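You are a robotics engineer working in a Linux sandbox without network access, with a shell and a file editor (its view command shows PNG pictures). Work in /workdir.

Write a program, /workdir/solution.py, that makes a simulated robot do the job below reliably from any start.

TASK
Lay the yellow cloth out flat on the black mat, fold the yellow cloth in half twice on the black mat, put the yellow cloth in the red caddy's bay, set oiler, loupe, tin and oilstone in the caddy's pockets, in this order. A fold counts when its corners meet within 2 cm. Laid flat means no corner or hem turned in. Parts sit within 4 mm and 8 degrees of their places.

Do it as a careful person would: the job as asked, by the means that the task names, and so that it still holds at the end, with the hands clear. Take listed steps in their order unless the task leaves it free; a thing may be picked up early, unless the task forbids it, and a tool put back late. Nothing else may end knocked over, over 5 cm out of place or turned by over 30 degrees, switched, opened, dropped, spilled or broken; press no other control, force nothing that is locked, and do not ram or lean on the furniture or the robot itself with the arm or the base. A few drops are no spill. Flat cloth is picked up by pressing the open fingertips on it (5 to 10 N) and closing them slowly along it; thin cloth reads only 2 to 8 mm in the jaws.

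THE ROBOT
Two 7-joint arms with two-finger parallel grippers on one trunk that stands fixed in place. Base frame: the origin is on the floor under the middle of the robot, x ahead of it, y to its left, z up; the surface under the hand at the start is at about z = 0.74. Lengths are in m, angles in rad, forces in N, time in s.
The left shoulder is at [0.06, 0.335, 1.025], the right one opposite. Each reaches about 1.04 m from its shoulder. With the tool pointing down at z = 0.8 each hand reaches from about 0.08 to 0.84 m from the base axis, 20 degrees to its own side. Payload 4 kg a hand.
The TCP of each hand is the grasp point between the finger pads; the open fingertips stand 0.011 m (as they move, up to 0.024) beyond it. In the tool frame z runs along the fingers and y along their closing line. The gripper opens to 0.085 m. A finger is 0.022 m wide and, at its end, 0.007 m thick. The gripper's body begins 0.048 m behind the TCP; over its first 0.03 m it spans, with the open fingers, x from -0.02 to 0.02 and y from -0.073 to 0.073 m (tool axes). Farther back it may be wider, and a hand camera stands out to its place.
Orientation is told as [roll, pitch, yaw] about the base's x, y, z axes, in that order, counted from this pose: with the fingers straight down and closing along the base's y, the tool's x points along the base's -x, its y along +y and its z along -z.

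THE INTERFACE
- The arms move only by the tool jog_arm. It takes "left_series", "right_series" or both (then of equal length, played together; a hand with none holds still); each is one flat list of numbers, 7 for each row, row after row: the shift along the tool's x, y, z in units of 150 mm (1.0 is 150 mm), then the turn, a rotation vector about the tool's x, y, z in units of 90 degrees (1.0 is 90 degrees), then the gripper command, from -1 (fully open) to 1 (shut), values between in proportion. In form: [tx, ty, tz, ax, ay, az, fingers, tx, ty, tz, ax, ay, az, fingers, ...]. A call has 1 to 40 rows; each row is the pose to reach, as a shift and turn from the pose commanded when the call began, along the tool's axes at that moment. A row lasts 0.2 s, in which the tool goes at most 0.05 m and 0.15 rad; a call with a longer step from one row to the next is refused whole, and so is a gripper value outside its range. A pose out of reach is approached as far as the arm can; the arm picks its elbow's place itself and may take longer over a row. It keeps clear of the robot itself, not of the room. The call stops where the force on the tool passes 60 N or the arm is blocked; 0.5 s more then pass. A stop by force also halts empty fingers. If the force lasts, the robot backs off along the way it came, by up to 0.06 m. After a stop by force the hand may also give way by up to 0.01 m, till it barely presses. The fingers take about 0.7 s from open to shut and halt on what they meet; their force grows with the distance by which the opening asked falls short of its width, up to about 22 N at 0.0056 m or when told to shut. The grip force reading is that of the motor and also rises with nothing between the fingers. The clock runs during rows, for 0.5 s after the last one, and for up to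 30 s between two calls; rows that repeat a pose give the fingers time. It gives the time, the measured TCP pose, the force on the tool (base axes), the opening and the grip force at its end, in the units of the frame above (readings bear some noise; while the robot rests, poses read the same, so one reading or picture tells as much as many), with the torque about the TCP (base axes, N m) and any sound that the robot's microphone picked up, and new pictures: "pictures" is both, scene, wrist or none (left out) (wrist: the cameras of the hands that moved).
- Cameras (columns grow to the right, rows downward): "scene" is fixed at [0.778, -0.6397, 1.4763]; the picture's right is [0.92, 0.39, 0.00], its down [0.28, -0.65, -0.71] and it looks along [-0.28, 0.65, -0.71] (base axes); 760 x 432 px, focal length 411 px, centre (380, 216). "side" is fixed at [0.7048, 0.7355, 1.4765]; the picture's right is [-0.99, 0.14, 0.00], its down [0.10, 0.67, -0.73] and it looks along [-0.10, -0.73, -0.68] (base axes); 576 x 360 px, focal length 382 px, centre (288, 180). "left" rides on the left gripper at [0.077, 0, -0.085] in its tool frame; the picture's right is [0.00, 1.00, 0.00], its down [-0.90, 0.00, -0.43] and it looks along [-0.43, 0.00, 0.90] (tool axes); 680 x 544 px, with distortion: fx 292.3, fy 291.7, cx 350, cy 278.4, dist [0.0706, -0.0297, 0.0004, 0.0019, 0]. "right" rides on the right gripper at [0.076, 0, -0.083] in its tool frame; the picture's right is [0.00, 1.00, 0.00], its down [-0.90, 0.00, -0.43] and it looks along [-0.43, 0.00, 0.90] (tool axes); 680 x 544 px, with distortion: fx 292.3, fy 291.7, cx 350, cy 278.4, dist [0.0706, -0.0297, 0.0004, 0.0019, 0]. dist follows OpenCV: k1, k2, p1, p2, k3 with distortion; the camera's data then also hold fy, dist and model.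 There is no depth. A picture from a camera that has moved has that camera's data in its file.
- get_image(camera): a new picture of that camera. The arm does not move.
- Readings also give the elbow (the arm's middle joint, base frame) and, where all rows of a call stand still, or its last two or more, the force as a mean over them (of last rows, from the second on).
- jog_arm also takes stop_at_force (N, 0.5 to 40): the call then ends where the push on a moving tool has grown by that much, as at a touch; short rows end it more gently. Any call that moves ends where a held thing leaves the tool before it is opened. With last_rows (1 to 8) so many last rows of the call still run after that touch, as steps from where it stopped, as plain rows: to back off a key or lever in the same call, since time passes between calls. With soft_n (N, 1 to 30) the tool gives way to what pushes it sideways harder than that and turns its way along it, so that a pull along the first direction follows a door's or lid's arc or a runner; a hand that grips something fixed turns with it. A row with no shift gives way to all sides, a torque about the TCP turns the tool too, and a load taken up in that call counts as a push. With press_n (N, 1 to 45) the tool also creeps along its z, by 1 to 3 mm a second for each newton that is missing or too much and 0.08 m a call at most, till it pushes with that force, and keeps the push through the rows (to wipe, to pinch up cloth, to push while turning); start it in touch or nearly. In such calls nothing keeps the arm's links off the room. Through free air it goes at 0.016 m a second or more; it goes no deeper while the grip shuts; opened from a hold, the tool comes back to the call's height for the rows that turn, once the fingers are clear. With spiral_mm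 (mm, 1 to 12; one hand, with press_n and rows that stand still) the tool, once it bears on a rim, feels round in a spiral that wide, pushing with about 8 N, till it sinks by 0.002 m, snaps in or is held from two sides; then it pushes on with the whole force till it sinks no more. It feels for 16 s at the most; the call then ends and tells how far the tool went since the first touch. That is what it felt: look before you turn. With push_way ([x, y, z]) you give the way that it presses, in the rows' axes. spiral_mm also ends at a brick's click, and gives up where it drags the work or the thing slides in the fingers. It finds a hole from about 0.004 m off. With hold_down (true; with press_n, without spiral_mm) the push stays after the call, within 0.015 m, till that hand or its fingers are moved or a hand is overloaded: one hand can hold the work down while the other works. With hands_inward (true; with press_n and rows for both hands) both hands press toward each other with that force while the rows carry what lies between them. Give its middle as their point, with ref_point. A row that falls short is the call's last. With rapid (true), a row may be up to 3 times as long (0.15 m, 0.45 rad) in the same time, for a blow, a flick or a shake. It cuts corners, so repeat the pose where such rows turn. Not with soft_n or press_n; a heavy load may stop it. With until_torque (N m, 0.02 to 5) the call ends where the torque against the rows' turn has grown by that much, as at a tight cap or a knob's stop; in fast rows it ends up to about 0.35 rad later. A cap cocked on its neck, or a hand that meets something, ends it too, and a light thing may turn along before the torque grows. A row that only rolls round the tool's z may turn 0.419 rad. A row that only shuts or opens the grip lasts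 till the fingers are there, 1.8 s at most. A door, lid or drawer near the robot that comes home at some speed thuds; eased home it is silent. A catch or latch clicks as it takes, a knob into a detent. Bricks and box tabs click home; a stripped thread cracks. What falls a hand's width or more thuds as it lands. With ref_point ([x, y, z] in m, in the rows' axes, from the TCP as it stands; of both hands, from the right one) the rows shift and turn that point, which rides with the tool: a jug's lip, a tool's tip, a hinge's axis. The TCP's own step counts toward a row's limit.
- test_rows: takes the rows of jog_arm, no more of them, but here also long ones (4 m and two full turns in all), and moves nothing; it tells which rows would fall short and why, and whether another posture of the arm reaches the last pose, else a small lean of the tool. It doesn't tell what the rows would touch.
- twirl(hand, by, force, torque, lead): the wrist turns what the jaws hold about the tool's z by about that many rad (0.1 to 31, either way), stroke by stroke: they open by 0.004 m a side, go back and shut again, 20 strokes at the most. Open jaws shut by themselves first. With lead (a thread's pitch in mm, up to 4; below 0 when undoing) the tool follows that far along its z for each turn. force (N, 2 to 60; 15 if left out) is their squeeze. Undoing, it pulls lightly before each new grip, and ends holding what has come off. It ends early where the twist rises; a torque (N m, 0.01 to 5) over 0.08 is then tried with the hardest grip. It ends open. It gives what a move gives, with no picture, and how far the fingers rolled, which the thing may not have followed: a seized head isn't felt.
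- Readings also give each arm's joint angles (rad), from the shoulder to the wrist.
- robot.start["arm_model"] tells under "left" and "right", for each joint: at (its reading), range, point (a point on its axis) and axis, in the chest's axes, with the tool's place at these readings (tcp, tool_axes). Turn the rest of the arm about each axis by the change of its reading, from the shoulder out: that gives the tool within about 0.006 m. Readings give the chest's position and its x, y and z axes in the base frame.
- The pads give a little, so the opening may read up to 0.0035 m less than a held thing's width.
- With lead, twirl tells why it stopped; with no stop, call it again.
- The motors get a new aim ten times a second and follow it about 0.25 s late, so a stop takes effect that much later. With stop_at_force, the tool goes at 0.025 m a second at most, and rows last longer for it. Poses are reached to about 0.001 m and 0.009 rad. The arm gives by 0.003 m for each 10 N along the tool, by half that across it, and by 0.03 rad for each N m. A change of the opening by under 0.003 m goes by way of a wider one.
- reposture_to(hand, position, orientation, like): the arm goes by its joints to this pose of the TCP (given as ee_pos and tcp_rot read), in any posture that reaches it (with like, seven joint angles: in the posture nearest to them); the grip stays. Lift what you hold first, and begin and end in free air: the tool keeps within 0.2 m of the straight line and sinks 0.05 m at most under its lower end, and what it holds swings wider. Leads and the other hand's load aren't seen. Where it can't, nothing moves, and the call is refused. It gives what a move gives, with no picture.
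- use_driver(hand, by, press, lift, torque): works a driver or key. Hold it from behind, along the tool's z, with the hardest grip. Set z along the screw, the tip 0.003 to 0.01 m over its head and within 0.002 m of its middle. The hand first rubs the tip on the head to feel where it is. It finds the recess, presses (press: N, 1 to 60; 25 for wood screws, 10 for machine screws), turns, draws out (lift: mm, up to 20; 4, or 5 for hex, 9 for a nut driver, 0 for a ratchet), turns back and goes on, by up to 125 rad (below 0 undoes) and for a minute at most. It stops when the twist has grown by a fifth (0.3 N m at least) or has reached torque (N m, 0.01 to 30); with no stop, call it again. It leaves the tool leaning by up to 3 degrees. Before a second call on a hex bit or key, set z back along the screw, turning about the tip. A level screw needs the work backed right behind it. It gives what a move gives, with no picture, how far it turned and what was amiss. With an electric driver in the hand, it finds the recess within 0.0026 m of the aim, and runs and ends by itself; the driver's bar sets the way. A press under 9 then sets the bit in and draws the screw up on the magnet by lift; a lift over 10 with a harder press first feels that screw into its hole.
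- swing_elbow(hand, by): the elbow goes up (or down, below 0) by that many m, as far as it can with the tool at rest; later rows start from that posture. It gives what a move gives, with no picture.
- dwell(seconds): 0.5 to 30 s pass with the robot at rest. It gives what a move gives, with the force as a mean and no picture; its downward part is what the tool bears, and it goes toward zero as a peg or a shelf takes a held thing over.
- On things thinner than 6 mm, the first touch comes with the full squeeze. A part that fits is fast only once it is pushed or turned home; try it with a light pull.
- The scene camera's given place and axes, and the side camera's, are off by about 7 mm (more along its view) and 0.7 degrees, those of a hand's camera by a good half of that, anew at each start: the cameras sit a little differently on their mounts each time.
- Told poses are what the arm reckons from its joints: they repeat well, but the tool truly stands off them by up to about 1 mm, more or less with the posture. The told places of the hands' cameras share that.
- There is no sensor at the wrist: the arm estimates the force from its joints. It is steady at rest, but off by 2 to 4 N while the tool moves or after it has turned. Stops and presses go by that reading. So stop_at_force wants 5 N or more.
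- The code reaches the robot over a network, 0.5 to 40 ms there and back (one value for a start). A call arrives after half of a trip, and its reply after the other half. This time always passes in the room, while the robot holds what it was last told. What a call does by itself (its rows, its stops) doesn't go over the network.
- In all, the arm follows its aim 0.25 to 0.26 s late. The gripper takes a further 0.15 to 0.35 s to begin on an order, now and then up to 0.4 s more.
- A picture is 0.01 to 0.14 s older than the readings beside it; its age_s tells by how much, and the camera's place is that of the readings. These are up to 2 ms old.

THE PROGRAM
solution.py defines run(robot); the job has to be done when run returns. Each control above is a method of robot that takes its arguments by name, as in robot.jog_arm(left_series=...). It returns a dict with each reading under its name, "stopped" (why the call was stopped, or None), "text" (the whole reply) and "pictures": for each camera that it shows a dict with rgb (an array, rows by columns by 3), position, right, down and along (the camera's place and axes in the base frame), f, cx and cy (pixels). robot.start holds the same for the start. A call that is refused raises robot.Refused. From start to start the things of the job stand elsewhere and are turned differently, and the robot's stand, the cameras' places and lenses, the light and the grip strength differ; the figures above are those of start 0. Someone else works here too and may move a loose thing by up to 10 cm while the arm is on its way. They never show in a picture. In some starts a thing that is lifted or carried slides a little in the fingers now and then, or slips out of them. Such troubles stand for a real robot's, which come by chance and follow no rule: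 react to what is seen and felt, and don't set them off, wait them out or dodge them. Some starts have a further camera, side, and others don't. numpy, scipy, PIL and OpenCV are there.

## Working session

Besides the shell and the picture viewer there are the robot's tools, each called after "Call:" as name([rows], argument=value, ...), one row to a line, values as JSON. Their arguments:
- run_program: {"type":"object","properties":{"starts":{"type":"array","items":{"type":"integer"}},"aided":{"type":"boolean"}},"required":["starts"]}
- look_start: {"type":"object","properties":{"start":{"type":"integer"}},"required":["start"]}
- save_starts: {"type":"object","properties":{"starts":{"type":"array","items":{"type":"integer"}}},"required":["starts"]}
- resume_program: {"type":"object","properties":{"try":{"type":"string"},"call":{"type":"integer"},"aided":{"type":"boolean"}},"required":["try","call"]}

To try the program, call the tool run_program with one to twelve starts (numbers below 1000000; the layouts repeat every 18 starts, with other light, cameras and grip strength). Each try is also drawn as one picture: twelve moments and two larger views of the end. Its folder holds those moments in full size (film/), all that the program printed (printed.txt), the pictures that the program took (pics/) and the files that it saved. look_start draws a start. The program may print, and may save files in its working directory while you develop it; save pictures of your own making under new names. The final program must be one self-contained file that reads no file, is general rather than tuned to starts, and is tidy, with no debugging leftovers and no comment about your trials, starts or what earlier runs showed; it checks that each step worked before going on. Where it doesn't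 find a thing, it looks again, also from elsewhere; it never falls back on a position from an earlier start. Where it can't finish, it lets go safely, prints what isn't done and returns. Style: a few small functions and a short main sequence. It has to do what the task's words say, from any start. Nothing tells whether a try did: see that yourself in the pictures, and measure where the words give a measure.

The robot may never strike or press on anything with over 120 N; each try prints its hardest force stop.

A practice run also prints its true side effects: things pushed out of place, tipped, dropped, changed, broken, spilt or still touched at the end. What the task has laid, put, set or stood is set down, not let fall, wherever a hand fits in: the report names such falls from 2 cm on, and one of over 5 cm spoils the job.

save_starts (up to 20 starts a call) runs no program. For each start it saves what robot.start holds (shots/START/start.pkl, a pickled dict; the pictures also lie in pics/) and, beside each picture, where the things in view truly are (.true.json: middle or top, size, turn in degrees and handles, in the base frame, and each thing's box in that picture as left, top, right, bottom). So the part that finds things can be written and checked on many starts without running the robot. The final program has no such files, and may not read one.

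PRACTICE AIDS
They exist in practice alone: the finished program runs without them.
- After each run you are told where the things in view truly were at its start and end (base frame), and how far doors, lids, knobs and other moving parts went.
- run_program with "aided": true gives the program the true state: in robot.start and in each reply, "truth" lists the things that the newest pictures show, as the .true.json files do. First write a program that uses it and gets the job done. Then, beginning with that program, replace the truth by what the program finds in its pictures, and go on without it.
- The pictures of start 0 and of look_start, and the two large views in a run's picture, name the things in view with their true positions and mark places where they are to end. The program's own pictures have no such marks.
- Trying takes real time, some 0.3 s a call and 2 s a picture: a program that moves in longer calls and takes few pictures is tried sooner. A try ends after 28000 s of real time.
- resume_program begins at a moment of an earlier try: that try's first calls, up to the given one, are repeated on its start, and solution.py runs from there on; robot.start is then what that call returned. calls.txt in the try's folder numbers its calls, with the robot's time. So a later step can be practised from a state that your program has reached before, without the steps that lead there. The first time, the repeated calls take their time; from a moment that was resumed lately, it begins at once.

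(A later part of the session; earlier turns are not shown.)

View /tmp/m.png

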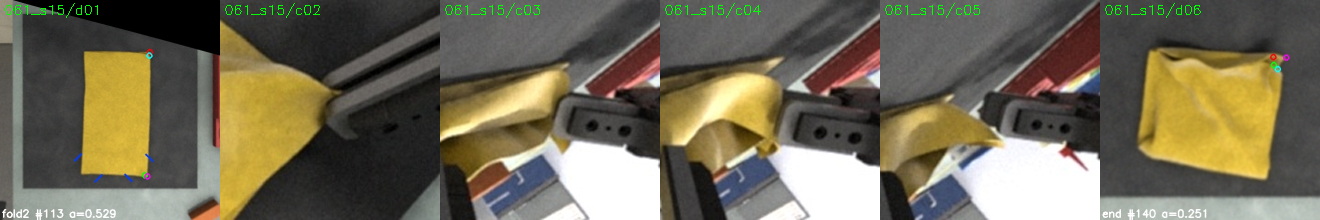

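```bash
cd /workdir; for r in 018 020 021 022 023 024; do echo == $r; sed -n '/^def guarded/,$p' runs/${r}*/solution.py | grep -E "^[A-Z0-9_]+ ?=" | grep -v STATE | cut -c1-330; grep -hE "^(CLOTH|HELD|PINCH)" runs/${r}*/log.txt | sed -n '/half/,$p' | cut -c1-170 | head -9; done; sed -n '/^def guarded/,$p' runs/021*/solution.py | tail -22
```

```text
== 018
MOUNTS=[[-0.0028, 0.0083, 0.0125, -0.0038, 0.0004, 0.0075], [-0.011, -0.0022, -0.0013, -0.0016, -0.0038, -0.0001]]
MAT=[0.6701787518057013, 0.09686381686772831, 0.0032871062758450414]
CALL=148
GAP2=0.045; OFF=0; IN3=0.02; TURN3=np.pi/2; GAP3=0.045
PATH2=[]
PATH3=[[(0.13,0.08,0.3)],[(0.02,0.07,0.3)],[(-0.075,0.012,0.3)]]
CLOTH half [[0.666, 0.22, 0.75], [0.656, 0.213, 0.757], [0.662, -0.079, 0.744], [0.667, -0.073, 0.744]] 0.48 0.767 hems [0.014, 0.292, 0.008, 0.293] {}
HELD (0.1, 0.145, 0) tip [599, 177, 147] [[65, -7, 18], [45, 44, 12], [16, -142, 1], [58, 2, 20]] spread 188
HELD (-0.13, 0.014, 0) tip [601, -52, 14] [[87, 116, 1], [-63, 192, 10], [13, 81, 1], [66, 124, 6]] spread 168
HELD (0.1, 0.145, 0.5) tip [599, 177, 147] [[58, 33, 17], [-65, -26, 9], [9, -134, 1], [40, 9, 12]] spread 174
HELD (-0.13, 0.014, 0.5) tip [599, -52, 18] [[56, 126, 2], [-76, 181, 13], [19, 89, 1], [49, 130, 9]] spread 143
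HELD (0.1, 0.145, 0.5) tip [600, 177, 148] [[48, 24, 16], [-82, -43, 4], [4, -125, 1], [36, -2, 12]] spread 156
HELD (-0.13, 0.014, 0.5) tip [599, -53, 18] [[50, 127, 1], [-86, 171, 18], [6, 92, 1], [46, 133, 8]] spread 143
CLOTH quarter [[0.649, 0.074, 0.744], [0.513, 0.118, 0.76], [0.605, 0.039, 0.744], [0.646, 0.08, 0.751]] 0.28 0.785 hems [0.144, 0.122, 0.058, 0.01] {}
HELD (np.float64(-0.08188305539975727), 0.08, 0.3, np.float64(-0.11828399231871256)) tip [732, -130, 83] [[47, 49, 1], [-148, 111, 15], [-120, 163, 8], [23, 98, 7]] sprea
== 020
MOUNTS=[[-0.0028, 0.0083, 0.0125, -0.0038, 0.0004, 0.0075], [-0.011, -0.0022, -0.0013, -0.0016, -0.0038, -0.0001]]
MAT=[0.6701787518057013, 0.09686381686772831, 0.0032871062758450414]
CALL=161
BIAS=0.003; IN1=0.025; GAP1=0.05; IN2=0
PATH2=[]
== 021
MOUNTS=[[-0.0028, 0.0083, 0.0125, -0.0038, 0.0004, 0.0075], [-0.011, -0.0022, -0.0013, -0.0016, -0.0038, -0.0001]]
MAT=[0.6701787518057013, 0.09686381686772831, 0.0032871062758450414]
CALL=161
BIAS=0.003; IN1=0.008; GAP1=0.06; IN2=0.058; GAP2=0.07; H2=0.004
PATH2=[]
== 022
MOUNTS=[[-0.0028, 0.0083, 0.0125, -0.0038, 0.0004, 0.0075], [-0.011, -0.0022, -0.0013, -0.0016, -0.0038, -0.0001]]
MAT=[0.6701787518057013, 0.09686381686772831, 0.0032871062758450414]
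CALL=148
STEPS=['first','second','third']
BIAS1=0.007; BIAS2=0.004; INN=0.008; INO=0.015; GAP2=0.042; LN=0.17; LO=0.7
PATH2=[]
IN3=0.016; TURN3=np.pi/2; GAP3=0.05; CREEP3=1
PATH3=[[(0.13,0.07,0.3)],[(0.02,0.06,0.3)],[(-0.07,0.012,0.3)]]
CLOTH half [[0.598, 0.267, 0.744], [0.629, 0.25, 0.753], [0.616, -0.045, 0.744], [0.616, -0.025, 0.747]] 0.53 0.759 hems [0.036, 0.295, 0.02, 0.293] {}
HELD pinched tip [566, 115, 19] [[26, 132, 1], [59, 117, 10], [52, -140, 1], [49, -120, 3]] spread 273
HELD apart [np.float64(0.032)] [[-0.17, 0.0], [0.7, -0.02]]
HELD (0.06, 0.145, 0) tip [563, 174, 150] [[29, 15, 26], [49, 31, 21], [48, -8, 12], [33, -7, 36]] spread 43
HELD apart [np.float64(0.032), np.float64(0.031)] [[-0.17, -0.1], [0.7, -0.02]]
HELD (-0.165, 0.012, 0) tip [558, -50, 17] [[38, 123, 5], [59, 123, 11], [39, 119, 1], [41, 77, 1]] spread 50
HELD apart [np.float64(0.031)] [[-0.17, 0.2], [0.7, 0.18]]
HELD (0.06, 0.145, 0.2) tip [562, 174, 151] [[28, 4, 25], [50, 15, 18], [50, -3, 15], [33, -3, 39]] spread 32
HELD apart [np.float64(0.03), np.float64(0.035)] [[-0.17, -0.1], [0.7, 0.18]]
== 023
MOUNTS=[[-0.0028, 0.0083, 0.0125, -0.0038, 0.0004, 0.0075], [-0.011, -0.0022, -0.0013, -0.0016, -0.0038, -0.0001]]
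MAT=[0.6701787518057013, 0.09686381686772831, 0.0032871062758450414]
CALL=148
STEPS=['first','second','third']
BIAS1=0.007; BIAS2=0.004; INN=0.008; INO=0.015; GAP2=0.042; LN=0.17; LO=0.7
PATH2=[]
IN3=0.016; TURN3=np.pi/2; GAP3=0.05; CREEP3=1
PATH3=[[(0.13,0.07,0.3)],[(0.02,0.06,0.3)],[(-0.07,0.012,0.3)]]
BIAS1=0.001; BIAS2=0.001; PULL=0; STEPS=STEPS[:2]; PATH2=PATH2[2:]
CLOTH half [[0.61, 0.262, 0.75], [0.6, 0.255, 0.757], [0.607, -0.038, 0.744], [0.61, -0.031, 0.745]] 0.49 0.761 hems [0.014, 0.293, 0.008, 0.293] {}
HELD pinched tip [556, 119, 19] [[53, 128, 1], [39, 137, 9], [41, -152, 1], [50, -132, 1]] spread 289
HELD apart [np.float64(0.03)] [[-0.17, 0.2], [0.7, 0.19]]
HELD (0.06, 0.145, 0.2) tip [550, 178, 151] [[42, 5, 19], [-40, 52, 8], [-9, -58, 1], [48, 0, 20]] spread 114
HELD apart [np.float64(0.03), np.float64(0.033)] [[-0.17, -0.02], [0.7, 0.19]]
HELD (-0.165, 0.012, 0.2) tip [550, -46, 17] [[58, 126, 1], [-39, 174, 30], [-19, 167, 1], [64, 110, 5]] spread 123
== 024
MOUNTS=[[-0.0028, 0.0083, 0.0125, -0.0038, 0.0004, 0.0075], [-0.011, -0.0022, -0.0013, -0.0016, -0.0038, -0.0001]]
MAT=[0.6701787518057013, 0.09686381686772831, 0.0032871062758450414]
CALL=148
STEPS=['first','second','third']
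BIAS1=0.007; BIAS2=0.004; INN=0.008; INO=0.015; GAP2=0.042; LN=0.17; LO=0.7
PATH2=[]
IN3=0.016; TURN3=np.pi/2; GAP3=0.05; CREEP3=1
PATH3=[[(0.13,0.07,0.3)],[(0.02,0.06,0.3)],[(-0.07,0.012,0.3)]]
BIAS1=0.001; BIAS2=0.001; PULL=0.008; PATH2=PATH2[2:]
CLOTH half [[0.609, 0.263, 0.744], [0.611, 0.257, 0.744], [0.609, -0.037, 0.744], [0.61, -0.031, 0.746]] 0.49 0.76 hems [0.006, 0.294, 0.006, 0.294] {}
HELD pulled tip [0, 0, -743] [[609, 262, 3], [611, 257, 3], [609, -37, 2], [609, -30, 4]] spread 299
HELD pinched tip [556, 116, 19] [[58, 130, 1], [51, 137, 4], [45, -146, 2], [48, -130, 4]] spread 283
HELD apart [np.float64(0.03)] [[-0.17, 0.2], [0.7, 0.21]]
HELD (0.06, 0.145, 0.2) tip [550, 175, 151] [[41, 5, 19], [15, 30, 3], [26, -20, 1], [48, -6, 21]] spread 52
HELD apart [np.float64(0.03), np.float64(0.034)] [[-0.17, -0.04], [0.7, 0.21]]
HELD (-0.165, 0.012, 0.2) tip [554, -48, 18] [[50, 129, 4], [12, 155, 10], [21, 156, 5], [55, 118, 5]] spread 56
CLOTH quarter [[0.604, 0.081, 0.748], [0.567, 0.107, 0.754], [0.575, 0.108, 0.749], [0.608, 0.071, 0.749]] 0.28 0.781 hems [0.046, 0.009, 0.05, 0.011] {}
HELD (-0.07958312138331741, 0.07, 0.3, -0.1892599257765225) tip [731, -130, 72] [[33, 83, 1], [-54, 124, 11], [-48, 129, 4], [0, 106, 10]] spread 96


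@guarded
def run(robot):
    rig, mat = resumed(robot)
    o = look_at_cloth(rig, mat); c = corners_of(o)
    way = unit(c[2:].mean(0) - c[:2].mean(0)); across = -leftward(way)
    O = c[[0, 3]].mean(0); O = O - depth_in(o, O) * across + BIAS * way
    poses = {"right": level_pinch("right", O + IN1 * across, bearing(across), GAP1)}
    if IN2:
        touch_down(rig, poses)
        any(shut_along(rig, {"right": np.zeros(2)}) for k in range(4))
        probe(rig, "stage1")
        let_go(rig, ["right"]); probe(rig, "released")
        poses = {"right": level_pinch("right", O + IN2 * across, bearing(across), GAP2)}
        touch_down(rig, poses)
        rig.go("right", *[tips_pose(tips_at(poses["right"])[:2], MAT_Z + H2, poses["right"][3], g, poses["right"][4:6]) for g in np.linspace(GAP2, 0, 12)], hold=2)
        dbg("HELD gap", rig.gap("right")); probe(rig, "stage2")
    else:
        assert pinch(rig, poses); probe(rig, "pinched")
    path(rig, poses, way, PATH2)
    o = look_at_cloth(rig, mat, "right"); dbg_cloth("quarter", *LAST)
```

```bash
cd /workdir && ls dev && wc -l dev/*.py && cat dev/a_head.py dev/b_motion.py
```

```text
a_head.py
b_motion.py
c_vision.py
cz.py
d_cloth.py
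dbg.py
e1.py
e10.py
e11.py
e12.py
e13.py
e14.py
e15.py
e16.py
e17.py
e18.py
e19.py
e2.py
e20.py
e21.py
e22.py
e23.py
e24.py
e25.py
e26.py
e27.py
e28.py
e29.py
e3.py
e4.py
e5.py
e6.py
e7.py
e8.py
e9.py
e_parts.py
ed.py
ev.py
f1.py
fake.py
last.sh
lib0.py
lint.py
mk.sh
mont.py
off.py
old_d_cloth.py
res.py
seq.py
show.sh
t_mat.py
x2.sh
x_common.py
    92 dev/a_head.py
   200 dev/b_motion.py
   196 dev/c_vision.py
    12 dev/cz.py
   605 dev/d_cloth.py
    70 dev/dbg.py
    19 dev/e1.py
    38 dev/e10.py
    21 dev/e11.py
    21 dev/e12.py
    49 dev/e13.py
    35 dev/e14.py
    43 dev/e15.py
    23 dev/e16.py
    26 dev/e17.py
    19 dev/e18.py
    26 dev/e19.py
    30 dev/e2.py
    27 dev/e20.py
    81 dev/e21.py
     8 dev/e22.py
     6 dev/e23.py
    22 dev/e24.py
    26 dev/e25.py
    53 dev/e26.py
     4 dev/e27.py
    40 dev/e28.py
    19 dev/e29.py
    35 dev/e3.py
    29 dev/e4.py
    43 dev/e5.py
    47 dev/e6.py
    15 dev/e7.py
    23 dev/e8.py
    24 dev/e9.py
   275 dev/e_parts.py
     4 dev/ed.py
    17 dev/ev.py
    12 dev/f1.py
    23 dev/fake.py
    71 dev/lib0.py
    10 dev/lint.py
    16 dev/mont.py
    40 dev/off.py
   246 dev/old_d_cloth.py
     7 dev/res.py
    12 dev/seq.py
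     7 dev/t_mat.py
    61 dev/x_common.py
  2828 total
"""Spread and fold the yellow cloth, lay it in the caddy, then fill the caddy's pockets."""
import itertools
from collections import namedtuple

import cv2
import numpy as np
from scipy import ndimage
from scipy.optimize import least_squares, minimize
from scipy.spatial.transform import Rotation

HANDS = ("left", "right")
SHOULDER = {"left": np.array([0.06, 0.335, 1.025]), "right": np.array([0.06, -0.335, 1.025])}
UPPER_ARM, FOREARM = 0.421, 0.314
ARM_REACH = 0.716       # shoulder to wrist, elbow still a little bent
ARM_FOLDED = 0.27       # the same, elbow nearly fully bent
HAND_LENGTH = 0.31      # wrist to TCP
FULL_GAP = 0.085
EMPTY = 0.0006          # shut fingers that read less hold nothing
FINGER_ROW = 305        # below this row a hand's picture shows its own fingers
MAX_LEAN = 0.72         # more would bring the hand's body down on the table
TABLE_Z = 0.74
MAT_Z = 0.743
MAT_SIDE = 0.4
HEMS = np.array([0.276, 0.296])
PINCH_GAP = 0.038
SQUARE = np.array([[-1, -1], [1, -1], [1, 1], [-1, 1]])
CADDY_SIDES = np.array([0.264, 0.24])
FLOOR_Z, STRIP_Z = 0.744, 0.76      # the caddy's floor, and the top of its strip of pockets
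BAY = np.array([0.032, 0.0])        # the bay's middle in the caddy's frame
BAY_SIDES = np.array([0.192, 0.232])

# Colours are ranges of hue, saturation and brightness, in pictures scaled so that the mat is MAT_GREY.
MAT_GREY = 60
YELLOW = (33, 62), (0.42, 1), (40, 999)
RED = (-12, 11), (0.42, 1), (15, 999)
CREAM = (28, 62), (0.13, 0.4), (85, 999)
BLACK = (0, 360), (0, 0.45), (0, 85)
GLASS = (188, 216), (0.14, 0.5), (50, 999)
BLUE = (205, 238), (0.17, 0.68), (50, 999)
ORANGE = (12, 31), (0.42, 1), (45, 999)

# A part has `sides` (one figure if round) at the height `level`, where the fingers take it `bite` deep. Its pocket
# has the sides `hole` and lies at `pocket`; the hand fits in there at `heading` and `lean` (caddy's frame).
Part = namedtuple("Part", "name colours sides level height bite pocket hole heading lean")
PARTS = (
    Part("oiler", (CREAM, RED), (0.04,), 0.066, 0.118, 0.015, (-0.1, 0.092), (0.0425,), 0.0, 0.0),
    Part("loupe", (GLASS, BLACK), (0.033,), 0.039, 0.04, 0.016, (-0.1, 0.0485), (0.031,), np.pi / 2, 0.4),
    Part("tin", (BLUE,), (0.05,), 0.032, 0.032, 0.013, (-0.1, -0.002), (0.0525,), 0.63, 0.0),
    Part("oilstone", (ORANGE,), (0.025, 0.07), 0.025, 0.025, 0.011, (-0.1, -0.0775), (0.028, 0.073), np.pi / 2, 0.0))


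class Failure(Exception):
    """A step of the job cannot be finished."""


# ---------------------------------------------------------------- geometry

def unit(v):
    return np.asarray(v, float) / max(np.linalg.norm(v), 1e-9)


def direction(angle):
    return np.array([np.cos(angle), np.sin(angle)])


def bearing(v):
    return float(np.arctan2(v[1], v[0]))


def wrap(angle, period=2 * np.pi):
    return (angle + period / 2) % period - period / 2


def leftward(v):
    return np.array([-v[1], v[0]])


def from_frame(frame, points):
    """Base coordinates of points given in a flat frame (x, y, angle)."""
    ahead = direction(frame[2])
    return np.asarray(points, float) @ np.array([ahead, leftward(ahead)]) + frame[:2]


def to_frame(frame, points):
    ahead = direction(frame[2])
    return (np.asarray(points, float) - frame[:2]) @ np.array([ahead, leftward(ahead)]).T


def at_height(points, z):
    points = np.asarray(points, float)
    return np.concatenate([points, np.broadcast_to(z, points.shape[:-1])[..., None]], -1)


# ---------------------------------------------------------------- motion
# A pose is [x, y, z, heading, lean x, lean y, gap]. The heading is the side on which the
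# hand's camera stands; the lean is how far, and which way, the fingers point off the vertical.

def pose(xy, z, heading, gap, lean=(0.0, 0.0)):
    return np.array([xy[0], xy[1], z, heading, lean[0], lean[1], gap])


def changed(p, dz=0.0, shift=(0.0, 0.0), gap=None):
    return pose(p[:2] + shift, p[2] + dz, p[3], p[6] if gap is None else gap, p[4:6])


def tool_axes(p):
    turn = Rotation.from_rotvec([p[5], -p[4], 0]) * Rotation.from_euler("z", p[3])
    return turn.as_matrix() @ np.diag([1.0, -1.0, -1.0])


def attitude(axes, near):
    """The heading, of those that fit the one closest to `near`, and the lean of a tool with these axes."""
    lean = unit(axes[:2, 2]) * np.arccos(np.clip(-axes[2, 2], -1, 1))
    side = Rotation.from_rotvec([-lean[1], lean[0], 0]).apply(axes[:, 0])
    return near + wrap(bearing(side) - near), lean


def outward(hand, xy):
    return bearing(np.asarray(xy[:2]) - SHOULDER[hand][:2])


def arm_joints(hand, p):
    """Where the elbow and the wrist are, with the elbow held up."""
    wrist = p[:3] - HAND_LENGTH * tool_axes(p)[:, 2]
    span = np.linalg.norm(wrist - SHOULDER[hand])
    along = unit(wrist - SHOULDER[hand])
    ahead = min((UPPER_ARM ** 2 - FOREARM ** 2 + span ** 2) / (2 * span), UPPER_ARM)
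    up = unit([0, 0, 1] - along[2] * along)
    return SHOULDER[hand] + ahead * along + np.sqrt(UPPER_ARM ** 2 - ahead ** 2) * up, wrist


def stretch(hand, p):
    return np.linalg.norm(arm_joints(hand, p)[1] - SHOULDER[hand])


def reachable(hand, p):
    elbow, wrist = arm_joints(hand, p)
    return stretch(hand, p) <= ARM_REACH and unit(wrist - elbow) @ tool_axes(p)[:, 2] > -0.25


def body(hand, p):
    """Balls [x, y, z, radius] that cover the fingers, the hand with its cameras and the forearm."""
    finger, knuckle = p[6] / 2 + 0.004, 0.038 + p[6] / 8
    balls = [(0.055, 0, -0.165, 0.045), (0, 0, -0.11, 0.045), (0, 0, -0.17, 0.048), (0, 0, -0.24, 0.05)]
    for side in (-1, 1):
        balls += [(0, side * finger, 0.01, 0.013), (0, side * (finger + 0.008), -0.025, 0.02),
                  (0, side * knuckle, -0.065, 0.028), (side * 0.072, 0, -0.095, 0.03)]
    balls = np.array(balls)
    balls[:, :3] = balls[:, :3] @ tool_axes(p).T + p[:3]
    return np.vstack([balls, at_height(np.linspace(*arm_joints(hand, p), 6), 0.055)])


def clearance(balls, others):
    apart = np.linalg.norm(balls[:, None, :3] - others[:, :3], axis=2)
    return np.min(apart - balls[:, 3:] - others[:, 3], initial=1.0)


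def arms_apart(poses):
    return clearance(*(body(hand, poses[hand]) for hand in HANDS))


def leaned(hand, p, way=None):
    """The pose with just enough added lean, outward or along `way`, to be within reach."""
    way = direction(outward(hand, p)) if way is None else way
    p = p.copy()
    while not reachable(hand, p) and np.linalg.norm(p[4:6]) < 1.5:
        p[4:6] += 0.02 * way
    return p


def rest_pose(hand):
    """A pose beside the work, out of the other arm's way."""
    return pose(SHOULDER[hand][:2] * [1, 1.1] + [0.4, 0], 1.05, 0.0, FULL_GAP)


def other(hand):
    return HANDS[hand == "left"]


def nearest_hand(xy):
    return min(HANDS, key=lambda hand: np.linalg.norm(xy[:2] - SHOULDER[hand][:2]))


class Rig:
    """The robot, moved by poses in the base frame."""

    def __init__(self, robot):
        self.robot = robot
        self.state = robot.start
        self.heading = {hand: outward(hand, robot.start[hand + "_ee_pos"]) + side * robot.start[hand + "_joint angles"][6]
                        for hand, side in zip(HANDS, (-1, 1))}
        self.grip = {hand: FULL_GAP for hand in HANDS}
        self.cameras = {}

    def gap(self, hand):
        return self.state[hand + "_finger_gap"]

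    def pose(self, hand):
        """The measured pose, with the gap that was last asked for."""
        axes = Rotation.from_euler("xyz", self.state[hand + "_tcp_rot"]).as_matrix() * [-1, 1, -1]
        heading, lean = attitude(axes, self.heading[hand])
        place = self.state[hand + "_ee_pos"]
        return pose(place, place[2], heading, self.grip[hand], lean)

    def poses(self, hands=HANDS):
        return {hand: self.pose(hand) for hand in hands}

    def play(self, rows, **options):
        """Run one pose a row for each hand given; tells whether it ran without a stop."""
        for first in range(0, len(next(iter(rows.values()))), 40):
            series = {}
            for hand, poses in rows.items():
                start = self.pose(hand)
                axes = tool_axes(start)
                numbers = []
                for p in poses[first:first + 40]:
                    numbers += list(axes.T @ (p[:3] - start[:3]) / 0.15)
                    numbers += list(Rotation.from_matrix(axes.T @ tool_axes(p)).as_rotvec() / (np.pi / 2))
                    numbers.append(np.clip(1 - 2 * p[6] / FULL_GAP, -1, 1))
                    self.heading[hand], self.grip[hand] = p[3], p[6]
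                series[hand + "_series"] = [float(n) for n in numbers]
            self.state = self.robot.jog_arm(**series, **options)
            dbg_call(self, rows, first, options)  #DBG
            if self.state["stopped"]:
                return False
        return True

    def rows_through(self, paths, speed=0.24):
        last = {hand: self.pose(hand) for hand in paths}
        rows = {hand: [] for hand in paths}
        for goals in zip(*paths.values()):
            steps = [goal - last[hand] for hand, goal in zip(paths, goals)]
            count = max(max(np.linalg.norm(s[:3]) / (0.2 * speed), np.linalg.norm(s[3:6]) / 0.125) for s in steps)
            for hand, goal in zip(paths, goals):
                rows[hand] += list(np.linspace(last[hand], goal, int(count) + 2)[1:])
                last[hand] = goal
        return rows

    def arms_meet(self, rows):
        now = {hand: self.pose(hand) for hand in HANDS}
        least = min(arms_apart({**now, **dict(zip(rows, row))}) for row in zip(*rows.values()))
        return least < min(0.0, arms_apart(now) - 0.005)

    def move(self, paths, speed=0.24, hold=0, **options):
        """Lead the hands through their waypoints, in step with each other."""
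        rows = self.rows_through(paths, speed)
        if self.arms_meet(rows):
            raise Failure("the arms would have met")
        rows = {hand: poses + poses[-1:] * hold for hand, poses in rows.items()}
        for _ in range(4):
            if self.play(rows, **options):
                return True
            # Cloth that slides off an open finger also ends a call; the move then goes on.
            hand = next(iter(rows))
            if "left the tool" not in self.state["stopped"] or any(self.gap(h) < EMPTY and self.grip[h] == 0 for h in rows):
                break
            reached = np.argmin([np.linalg.norm(p[:6] - self.pose(hand)[:6]) for p in rows[hand]])
            rows = self.rows_through({hand: poses[reached:] for hand, poses in rows.items()})
        return False

    def travel(self, goals):
        """Take empty hands to poses in free air; where their ways cross, one draws back first."""
        paths = {hand: [goal] for hand, goal in goals.items()}
        for hand in sorted(HANDS, key=lambda hand: self.arms_meet(self.rows_through({hand: [rest_pose(hand)]}))):
            if self.arms_meet(self.rows_through(paths)):
                self.go(hand, rest_pose(hand))
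        self.move(paths)
        for hand, goal in goals.items():
            if np.linalg.norm(self.pose(hand)[:3] - goal[:3]) > 0.015:
                self.unwind(hand)
                self.go(hand, goal)

    def unwind(self, hand):
        """Bring an arm that is caught at a joint's limit back to its plain posture."""
        dbg("UNWIND", hand, self.state[hand + "_joint angles"])  #DBG
        try:
            self.state = self.robot.reposture_to(
                hand=hand, position=[float(v) for v in rest_pose(hand)[:3]], orientation=[0.0, 0.0, np.pi],
                like=[0.0, 0.2, 0.0, 1.7, 0.0, 1.25, 0.0])
            dbg_truth(self.state)  #DBG
            self.heading[hand] = 0.0
        except self.robot.Refused:
            self.go(hand, rest_pose(hand))

    def go(self, hand, *waypoints, **options):
        return self.move({hand: waypoints}, **options)

    def picture(self, camera):
        reply = self.robot.get_image(camera=camera)
        dbg_truth(reply)  #DBG
        return View(reply["pictures"][camera], *self.cameras.get(camera, ()))
```

```bash
cd /workdir && cat dev/c_vision.py
```

```text
# ---------------------------------------------------------------- pictures

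class View:
    """A picture with its camera; `mount` corrects the camera's turn and place in its own axes, `gain` its colours."""

    def __init__(self, data, mount=(0.0,) * 6, gain=1.0):
        told = Rotation.from_matrix(np.array([data["right"], data["down"], data["along"]], float).T)
        self.data = data
        self.rgb = np.float32(np.asarray(data["rgb"]) * gain)
        self.axes = (told * Rotation.from_rotvec(mount[:3])).as_matrix()
        self.eye = np.asarray(data["position"], float) + told.apply(mount[3:])
        self.focal = np.array([data["f"], data.get("fy", data["f"])])
        self.centre = np.array([data["cx"], data["cy"]]) - 0.5
        self.dist = np.asarray(data.get("dist", np.zeros(5)), float)

    def pixels(self, points):
        local = (np.asarray(points) - self.eye) @ self.axes
        x, y = np.moveaxis(local[..., :2] / np.maximum(local[..., 2:], 1e-3), -1, 0)
        k1, k2, p1, p2, k3 = self.dist
        r2 = np.minimum(x * x + y * y, 2.6)
        gain = 1 + r2 * (k1 + r2 * (k2 + r2 * k3))
        bent = np.stack([x * gain + p2 * r2, y * gain + p1 * r2], -1)
        bent += np.stack([x, y], -1) * np.clip(2 * (p1 * y + p2 * x), -0.1, 0.1)[..., None]
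        return bent * self.focal + self.centre

    def ground(self, pixels, z):
        """Where the rays through these pixels meet the level z."""
        bent = (np.asarray(pixels, float).reshape(-1, 1, 2) - self.centre) / self.focal
        rays = at_height(cv2.undistortPoints(bent, np.eye(3), self.dist)[:, 0], 1.0) @ self.axes.T
        return self.eye[:2] + rays[:, :2] * ((z - self.eye[2]) / rays[:, 2])[:, None]

    def sample(self, points, image=None):
        """The picture's values at a two-dimensional array of points; zero outside the picture."""
        image = self.rgb if image is None else image
        where = np.clip(self.pixels(points), -9, 9999).astype(np.float32)
        return cv2.remap(image.astype(np.float32), where, None, cv2.INTER_LINEAR)

    def mask(self, colour):
        """Where the picture has this colour, given as ranges of hue, saturation and brightness."""
        (hue_from, hue_to), (pale, deep), (dark, bright) = colour
        hue, sat, val = np.moveaxis(cv2.cvtColor(cv2.GaussianBlur(self.rgb, (0, 0), 0.6), cv2.COLOR_RGB2HSV), -1, 0)
        return ((hue - hue_from) % 360 <= hue_to - hue_from) & (pale <= sat) & (sat <= deep) & (dark <= val) & (val < bright)


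class Plan:
    """A square grid on a level plane, to see pictures as from straight above."""

    def __init__(self, middle, half, z, step):
        self.origin, self.step = np.asarray(middle[:2]) - half, step
        ticks = np.arange(int(2 * half / step) + 1) * step
        self.points = at_height(np.stack(np.meshgrid(ticks, ticks), -1) + self.origin, z)

    def outlines(self, mask):
        """The outlines of the mask's patches, largest first, counter-clockwise, in metres."""
        found = cv2.findContours(mask.astype(np.uint8), cv2.RETR_LIST, cv2.CHAIN_APPROX_NONE)[0]
        found = sorted((c for c in found if cv2.contourArea(c, True) < -8), key=cv2.contourArea, reverse=True)
        return [c[::-1, 0] * self.step + self.origin for c in found]


def area(outline):
    return cv2.contourArea(np.float32(outline))


def box_of(outline):
    """The smallest rectangle round an outline: its frame and its two sides."""
    middle, sides, angle = cv2.minAreaRect(np.float32(outline))
    return np.array([*middle, np.radians(angle)]), np.array(sides)


def viewpoint(hand, target, distance, twist, gap):
    """A pose from which the hand's camera sees the target clear of the fingers."""
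    way = outward(hand, target)
    for lean in np.arange(0, 1.2, 0.03):
        p = pose(target, MAT_Z, way + twist, gap, lean * direction(way))
        p[:3] -= tool_axes(p) @ [0.077 - 0.12 * distance, 0, distance - 0.085]
        if reachable(hand, p):
            break
    return p


def look(rig, hand, target, distance, twist=0.0):
    """A picture of the target from this hand, the other hand standing back."""
    gap = FULL_GAP if rig.grip[hand] else 0.0
    rig.travel({hand: viewpoint(hand, target[:2], distance, twist, gap), other(hand): aside(other(hand), target)})
    return rig.picture(hand)


def search(rig, name, spot, near, distance):
    """What `spot` finds in a picture of the place; failing that, in wider pictures from round about."""
    for shift in (None, (0, 0), (0, -0.22), (0, 0.22), (-0.15, 0), (0.15, 0)):
        target = np.clip(near[:2] + (shift or 0), [0.3, -0.8], [0.8, 0.6])
        found = spot(look(rig, nearest_hand(target), target, 0.56 if shift else distance))
        if found is not None:
            return found
    raise Failure(f"the {name} was not found")


def aside(hand, target):
    """A waiting pose between the target and the hand's rest, clear of the other hand and of its view."""
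    side = 1 if hand == "left" else -1
    place = np.array([0.45, side * max(side * target[1] + 0.36, 0.05)])
    return pose(place, 1.0, outward(hand, place), FULL_GAP)


# ---------------------------------------------------------------- the mat

def spot_mat(view):
    """The rough frame of the dark square in a picture, or None."""
    plan = Plan((0.6, 0.0), 1.0, MAT_Z, 0.005)
    light = cv2.GaussianBlur(view.sample(plan.points).max(-1), (0, 0), 0.8)
    best, best_fill = None, 0.8
    for level in range(30, 150, 8):
        dark = cv2.morphologyEx(np.uint8((light < level) & (light > 0)), cv2.MORPH_OPEN, np.ones((7, 7)))
        for outline in plan.outlines(dark)[:6]:
            frame, sides = box_of(outline)
            fill = area(outline) / sides.prod() - np.abs(sides - MAT_SIDE).max()
            if np.abs(sides - MAT_SIDE).max() < 0.03 and fill > best_fill:
                best, best_fill = np.array([*frame[:2], wrap(frame[2], np.pi / 2)]), fill
    return best


def steepest(values, blur):
    """For each row of samples, the fractional index of its steepest rise, and that rise."""
    rise = ndimage.gaussian_filter1d(values, blur, axis=1, order=1, mode="nearest")
    rows, best = np.arange(len(rise)), rise[:, 1:-1].argmax(1) + 1
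    before, peak, after = (rise[rows, best + k] for k in (-1, 0, 1))
    return best + np.clip((after - before) / (4 * peak - 2 * before - 2 * after + 1e-9), -0.5, 0.5), peak


def mat_edge_pixels(view, mat, span):
    """For each side of the mat, the pixels where dark turns to light within `span` of it."""
    across = MAT_SIDE / 2 + np.arange(-span, span, 0.0005)
    along = np.linspace(-0.47, 0.47, 40) * MAT_SIDE
    sides = []
    for side in range(4):
        frame = mat + [0, 0, side * np.pi / 2]
        values = view.sample(at_height(from_frame(frame, np.stack(np.meshgrid(across, along), -1)), MAT_Z))[..., 1]
        edge = np.stack([across[0] + 0.0005 * steepest(values, 4)[0], along], 1)
        pixels = view.pixels(at_height(from_frame(frame, edge), MAT_Z))
        clear = (values.min(1) > 3) & (values[:, -3:].sum(1) > 1.4 * values[:, :3].sum(1))
        sides.append(pixels[clear & (pixels[:, 1] < FINGER_ROW)])
    return sides


def fit_mount(views, mat):
    """The camera's mount correction and the mat's frame that agree best with all views of the mat."""
    def misfit(x):
        errors = [x[:3] * 0.05, x[3:6] * 0.08]
        for view, sides in zip(views, edges):
            view = View(view.data, x[:6])
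            for side, pixels in enumerate(sides):
                frame = x[6:] + [0, 0, side * np.pi / 2]
                z = TABLE_Z if to_frame(frame, view.eye[:2])[0] > MAT_SIDE / 2 else MAT_Z
                if len(pixels):
                    errors.append(to_frame(frame, view.ground(pixels, z))[:, 0] - MAT_SIDE / 2)
        return np.concatenate(errors) * 1000

    x = np.concatenate([np.zeros(6), mat])
    for span in (0.035, 0.015, 0.01, 0.01):
        edges = [mat_edge_pixels(View(view.data, x[:6]), x[6:], span) for view in views]
        fit = least_squares(misfit, x, loss="cauchy", f_scale=span * 80, x_scale=0.01)
        x = fit.x
    dbg("mount", np.round(x, 4).tolist(), len(fit.fun), np.median(np.abs(fit.fun)).round(2))  #DBG
    if np.sum(np.abs(fit.fun) < 1) < 60 * len(views):
        raise Failure("the mat's edges could not be measured")
    return x[:6], x[6:]


def find_mat(rig):
    """Turn the cameras outward and look for the mat, from further places if need be."""
    views = [View(data) for data in rig.robot.start["pictures"].values()]
    rig.move({hand: [rig.pose(hand) * [1, 1, 1, 0.6, 1, 1, 1]] for hand in HANDS})
    rig.travel({hand: rest_pose(hand) for hand in HANDS})
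    for hand, y in ((None, 0), ("scene", 0), ("left", 0.2), ("right", -0.2), ("left", 0.5), ("right", -0.5)):
        if hand:
            views = [look(rig, hand, (0.68, y), 0.6) if hand in HANDS else rig.picture(hand)]
        for view in views:
            mat = spot_mat(view)
            if mat is not None:
                return mat
    raise Failure("the black mat was not found")


def calibrate(rig, mat):
    """Learn each hand camera's mount and colour cast from views of the mat; gives the mat's exact frame."""
    for hand in HANDS:
        turn = np.sign(rig.pose(hand)[3] - outward(hand, mat))
        views = [look(rig, hand, mat[:2] + shift, distance, twist * turn) for shift, distance, twist in
                 (((0, 0), 0.46, 1.5), ((-0.02, 0.14), 0.55, 0), ((-0.02, -0.14), 0.42, 0), ((0, 0), 0.46, -1.5))]
        nearer = spot_mat(views[1])
        mount, mat = fit_mount(views, mat if nearer is None else nearer)
        grey = np.median([view.sample(Plan(mat, 0.14, MAT_Z, 0.005).points) for view in views], axis=(0, 1, 2))
        rig.cameras[hand] = mount, MAT_GREY / grey
    return mat
```

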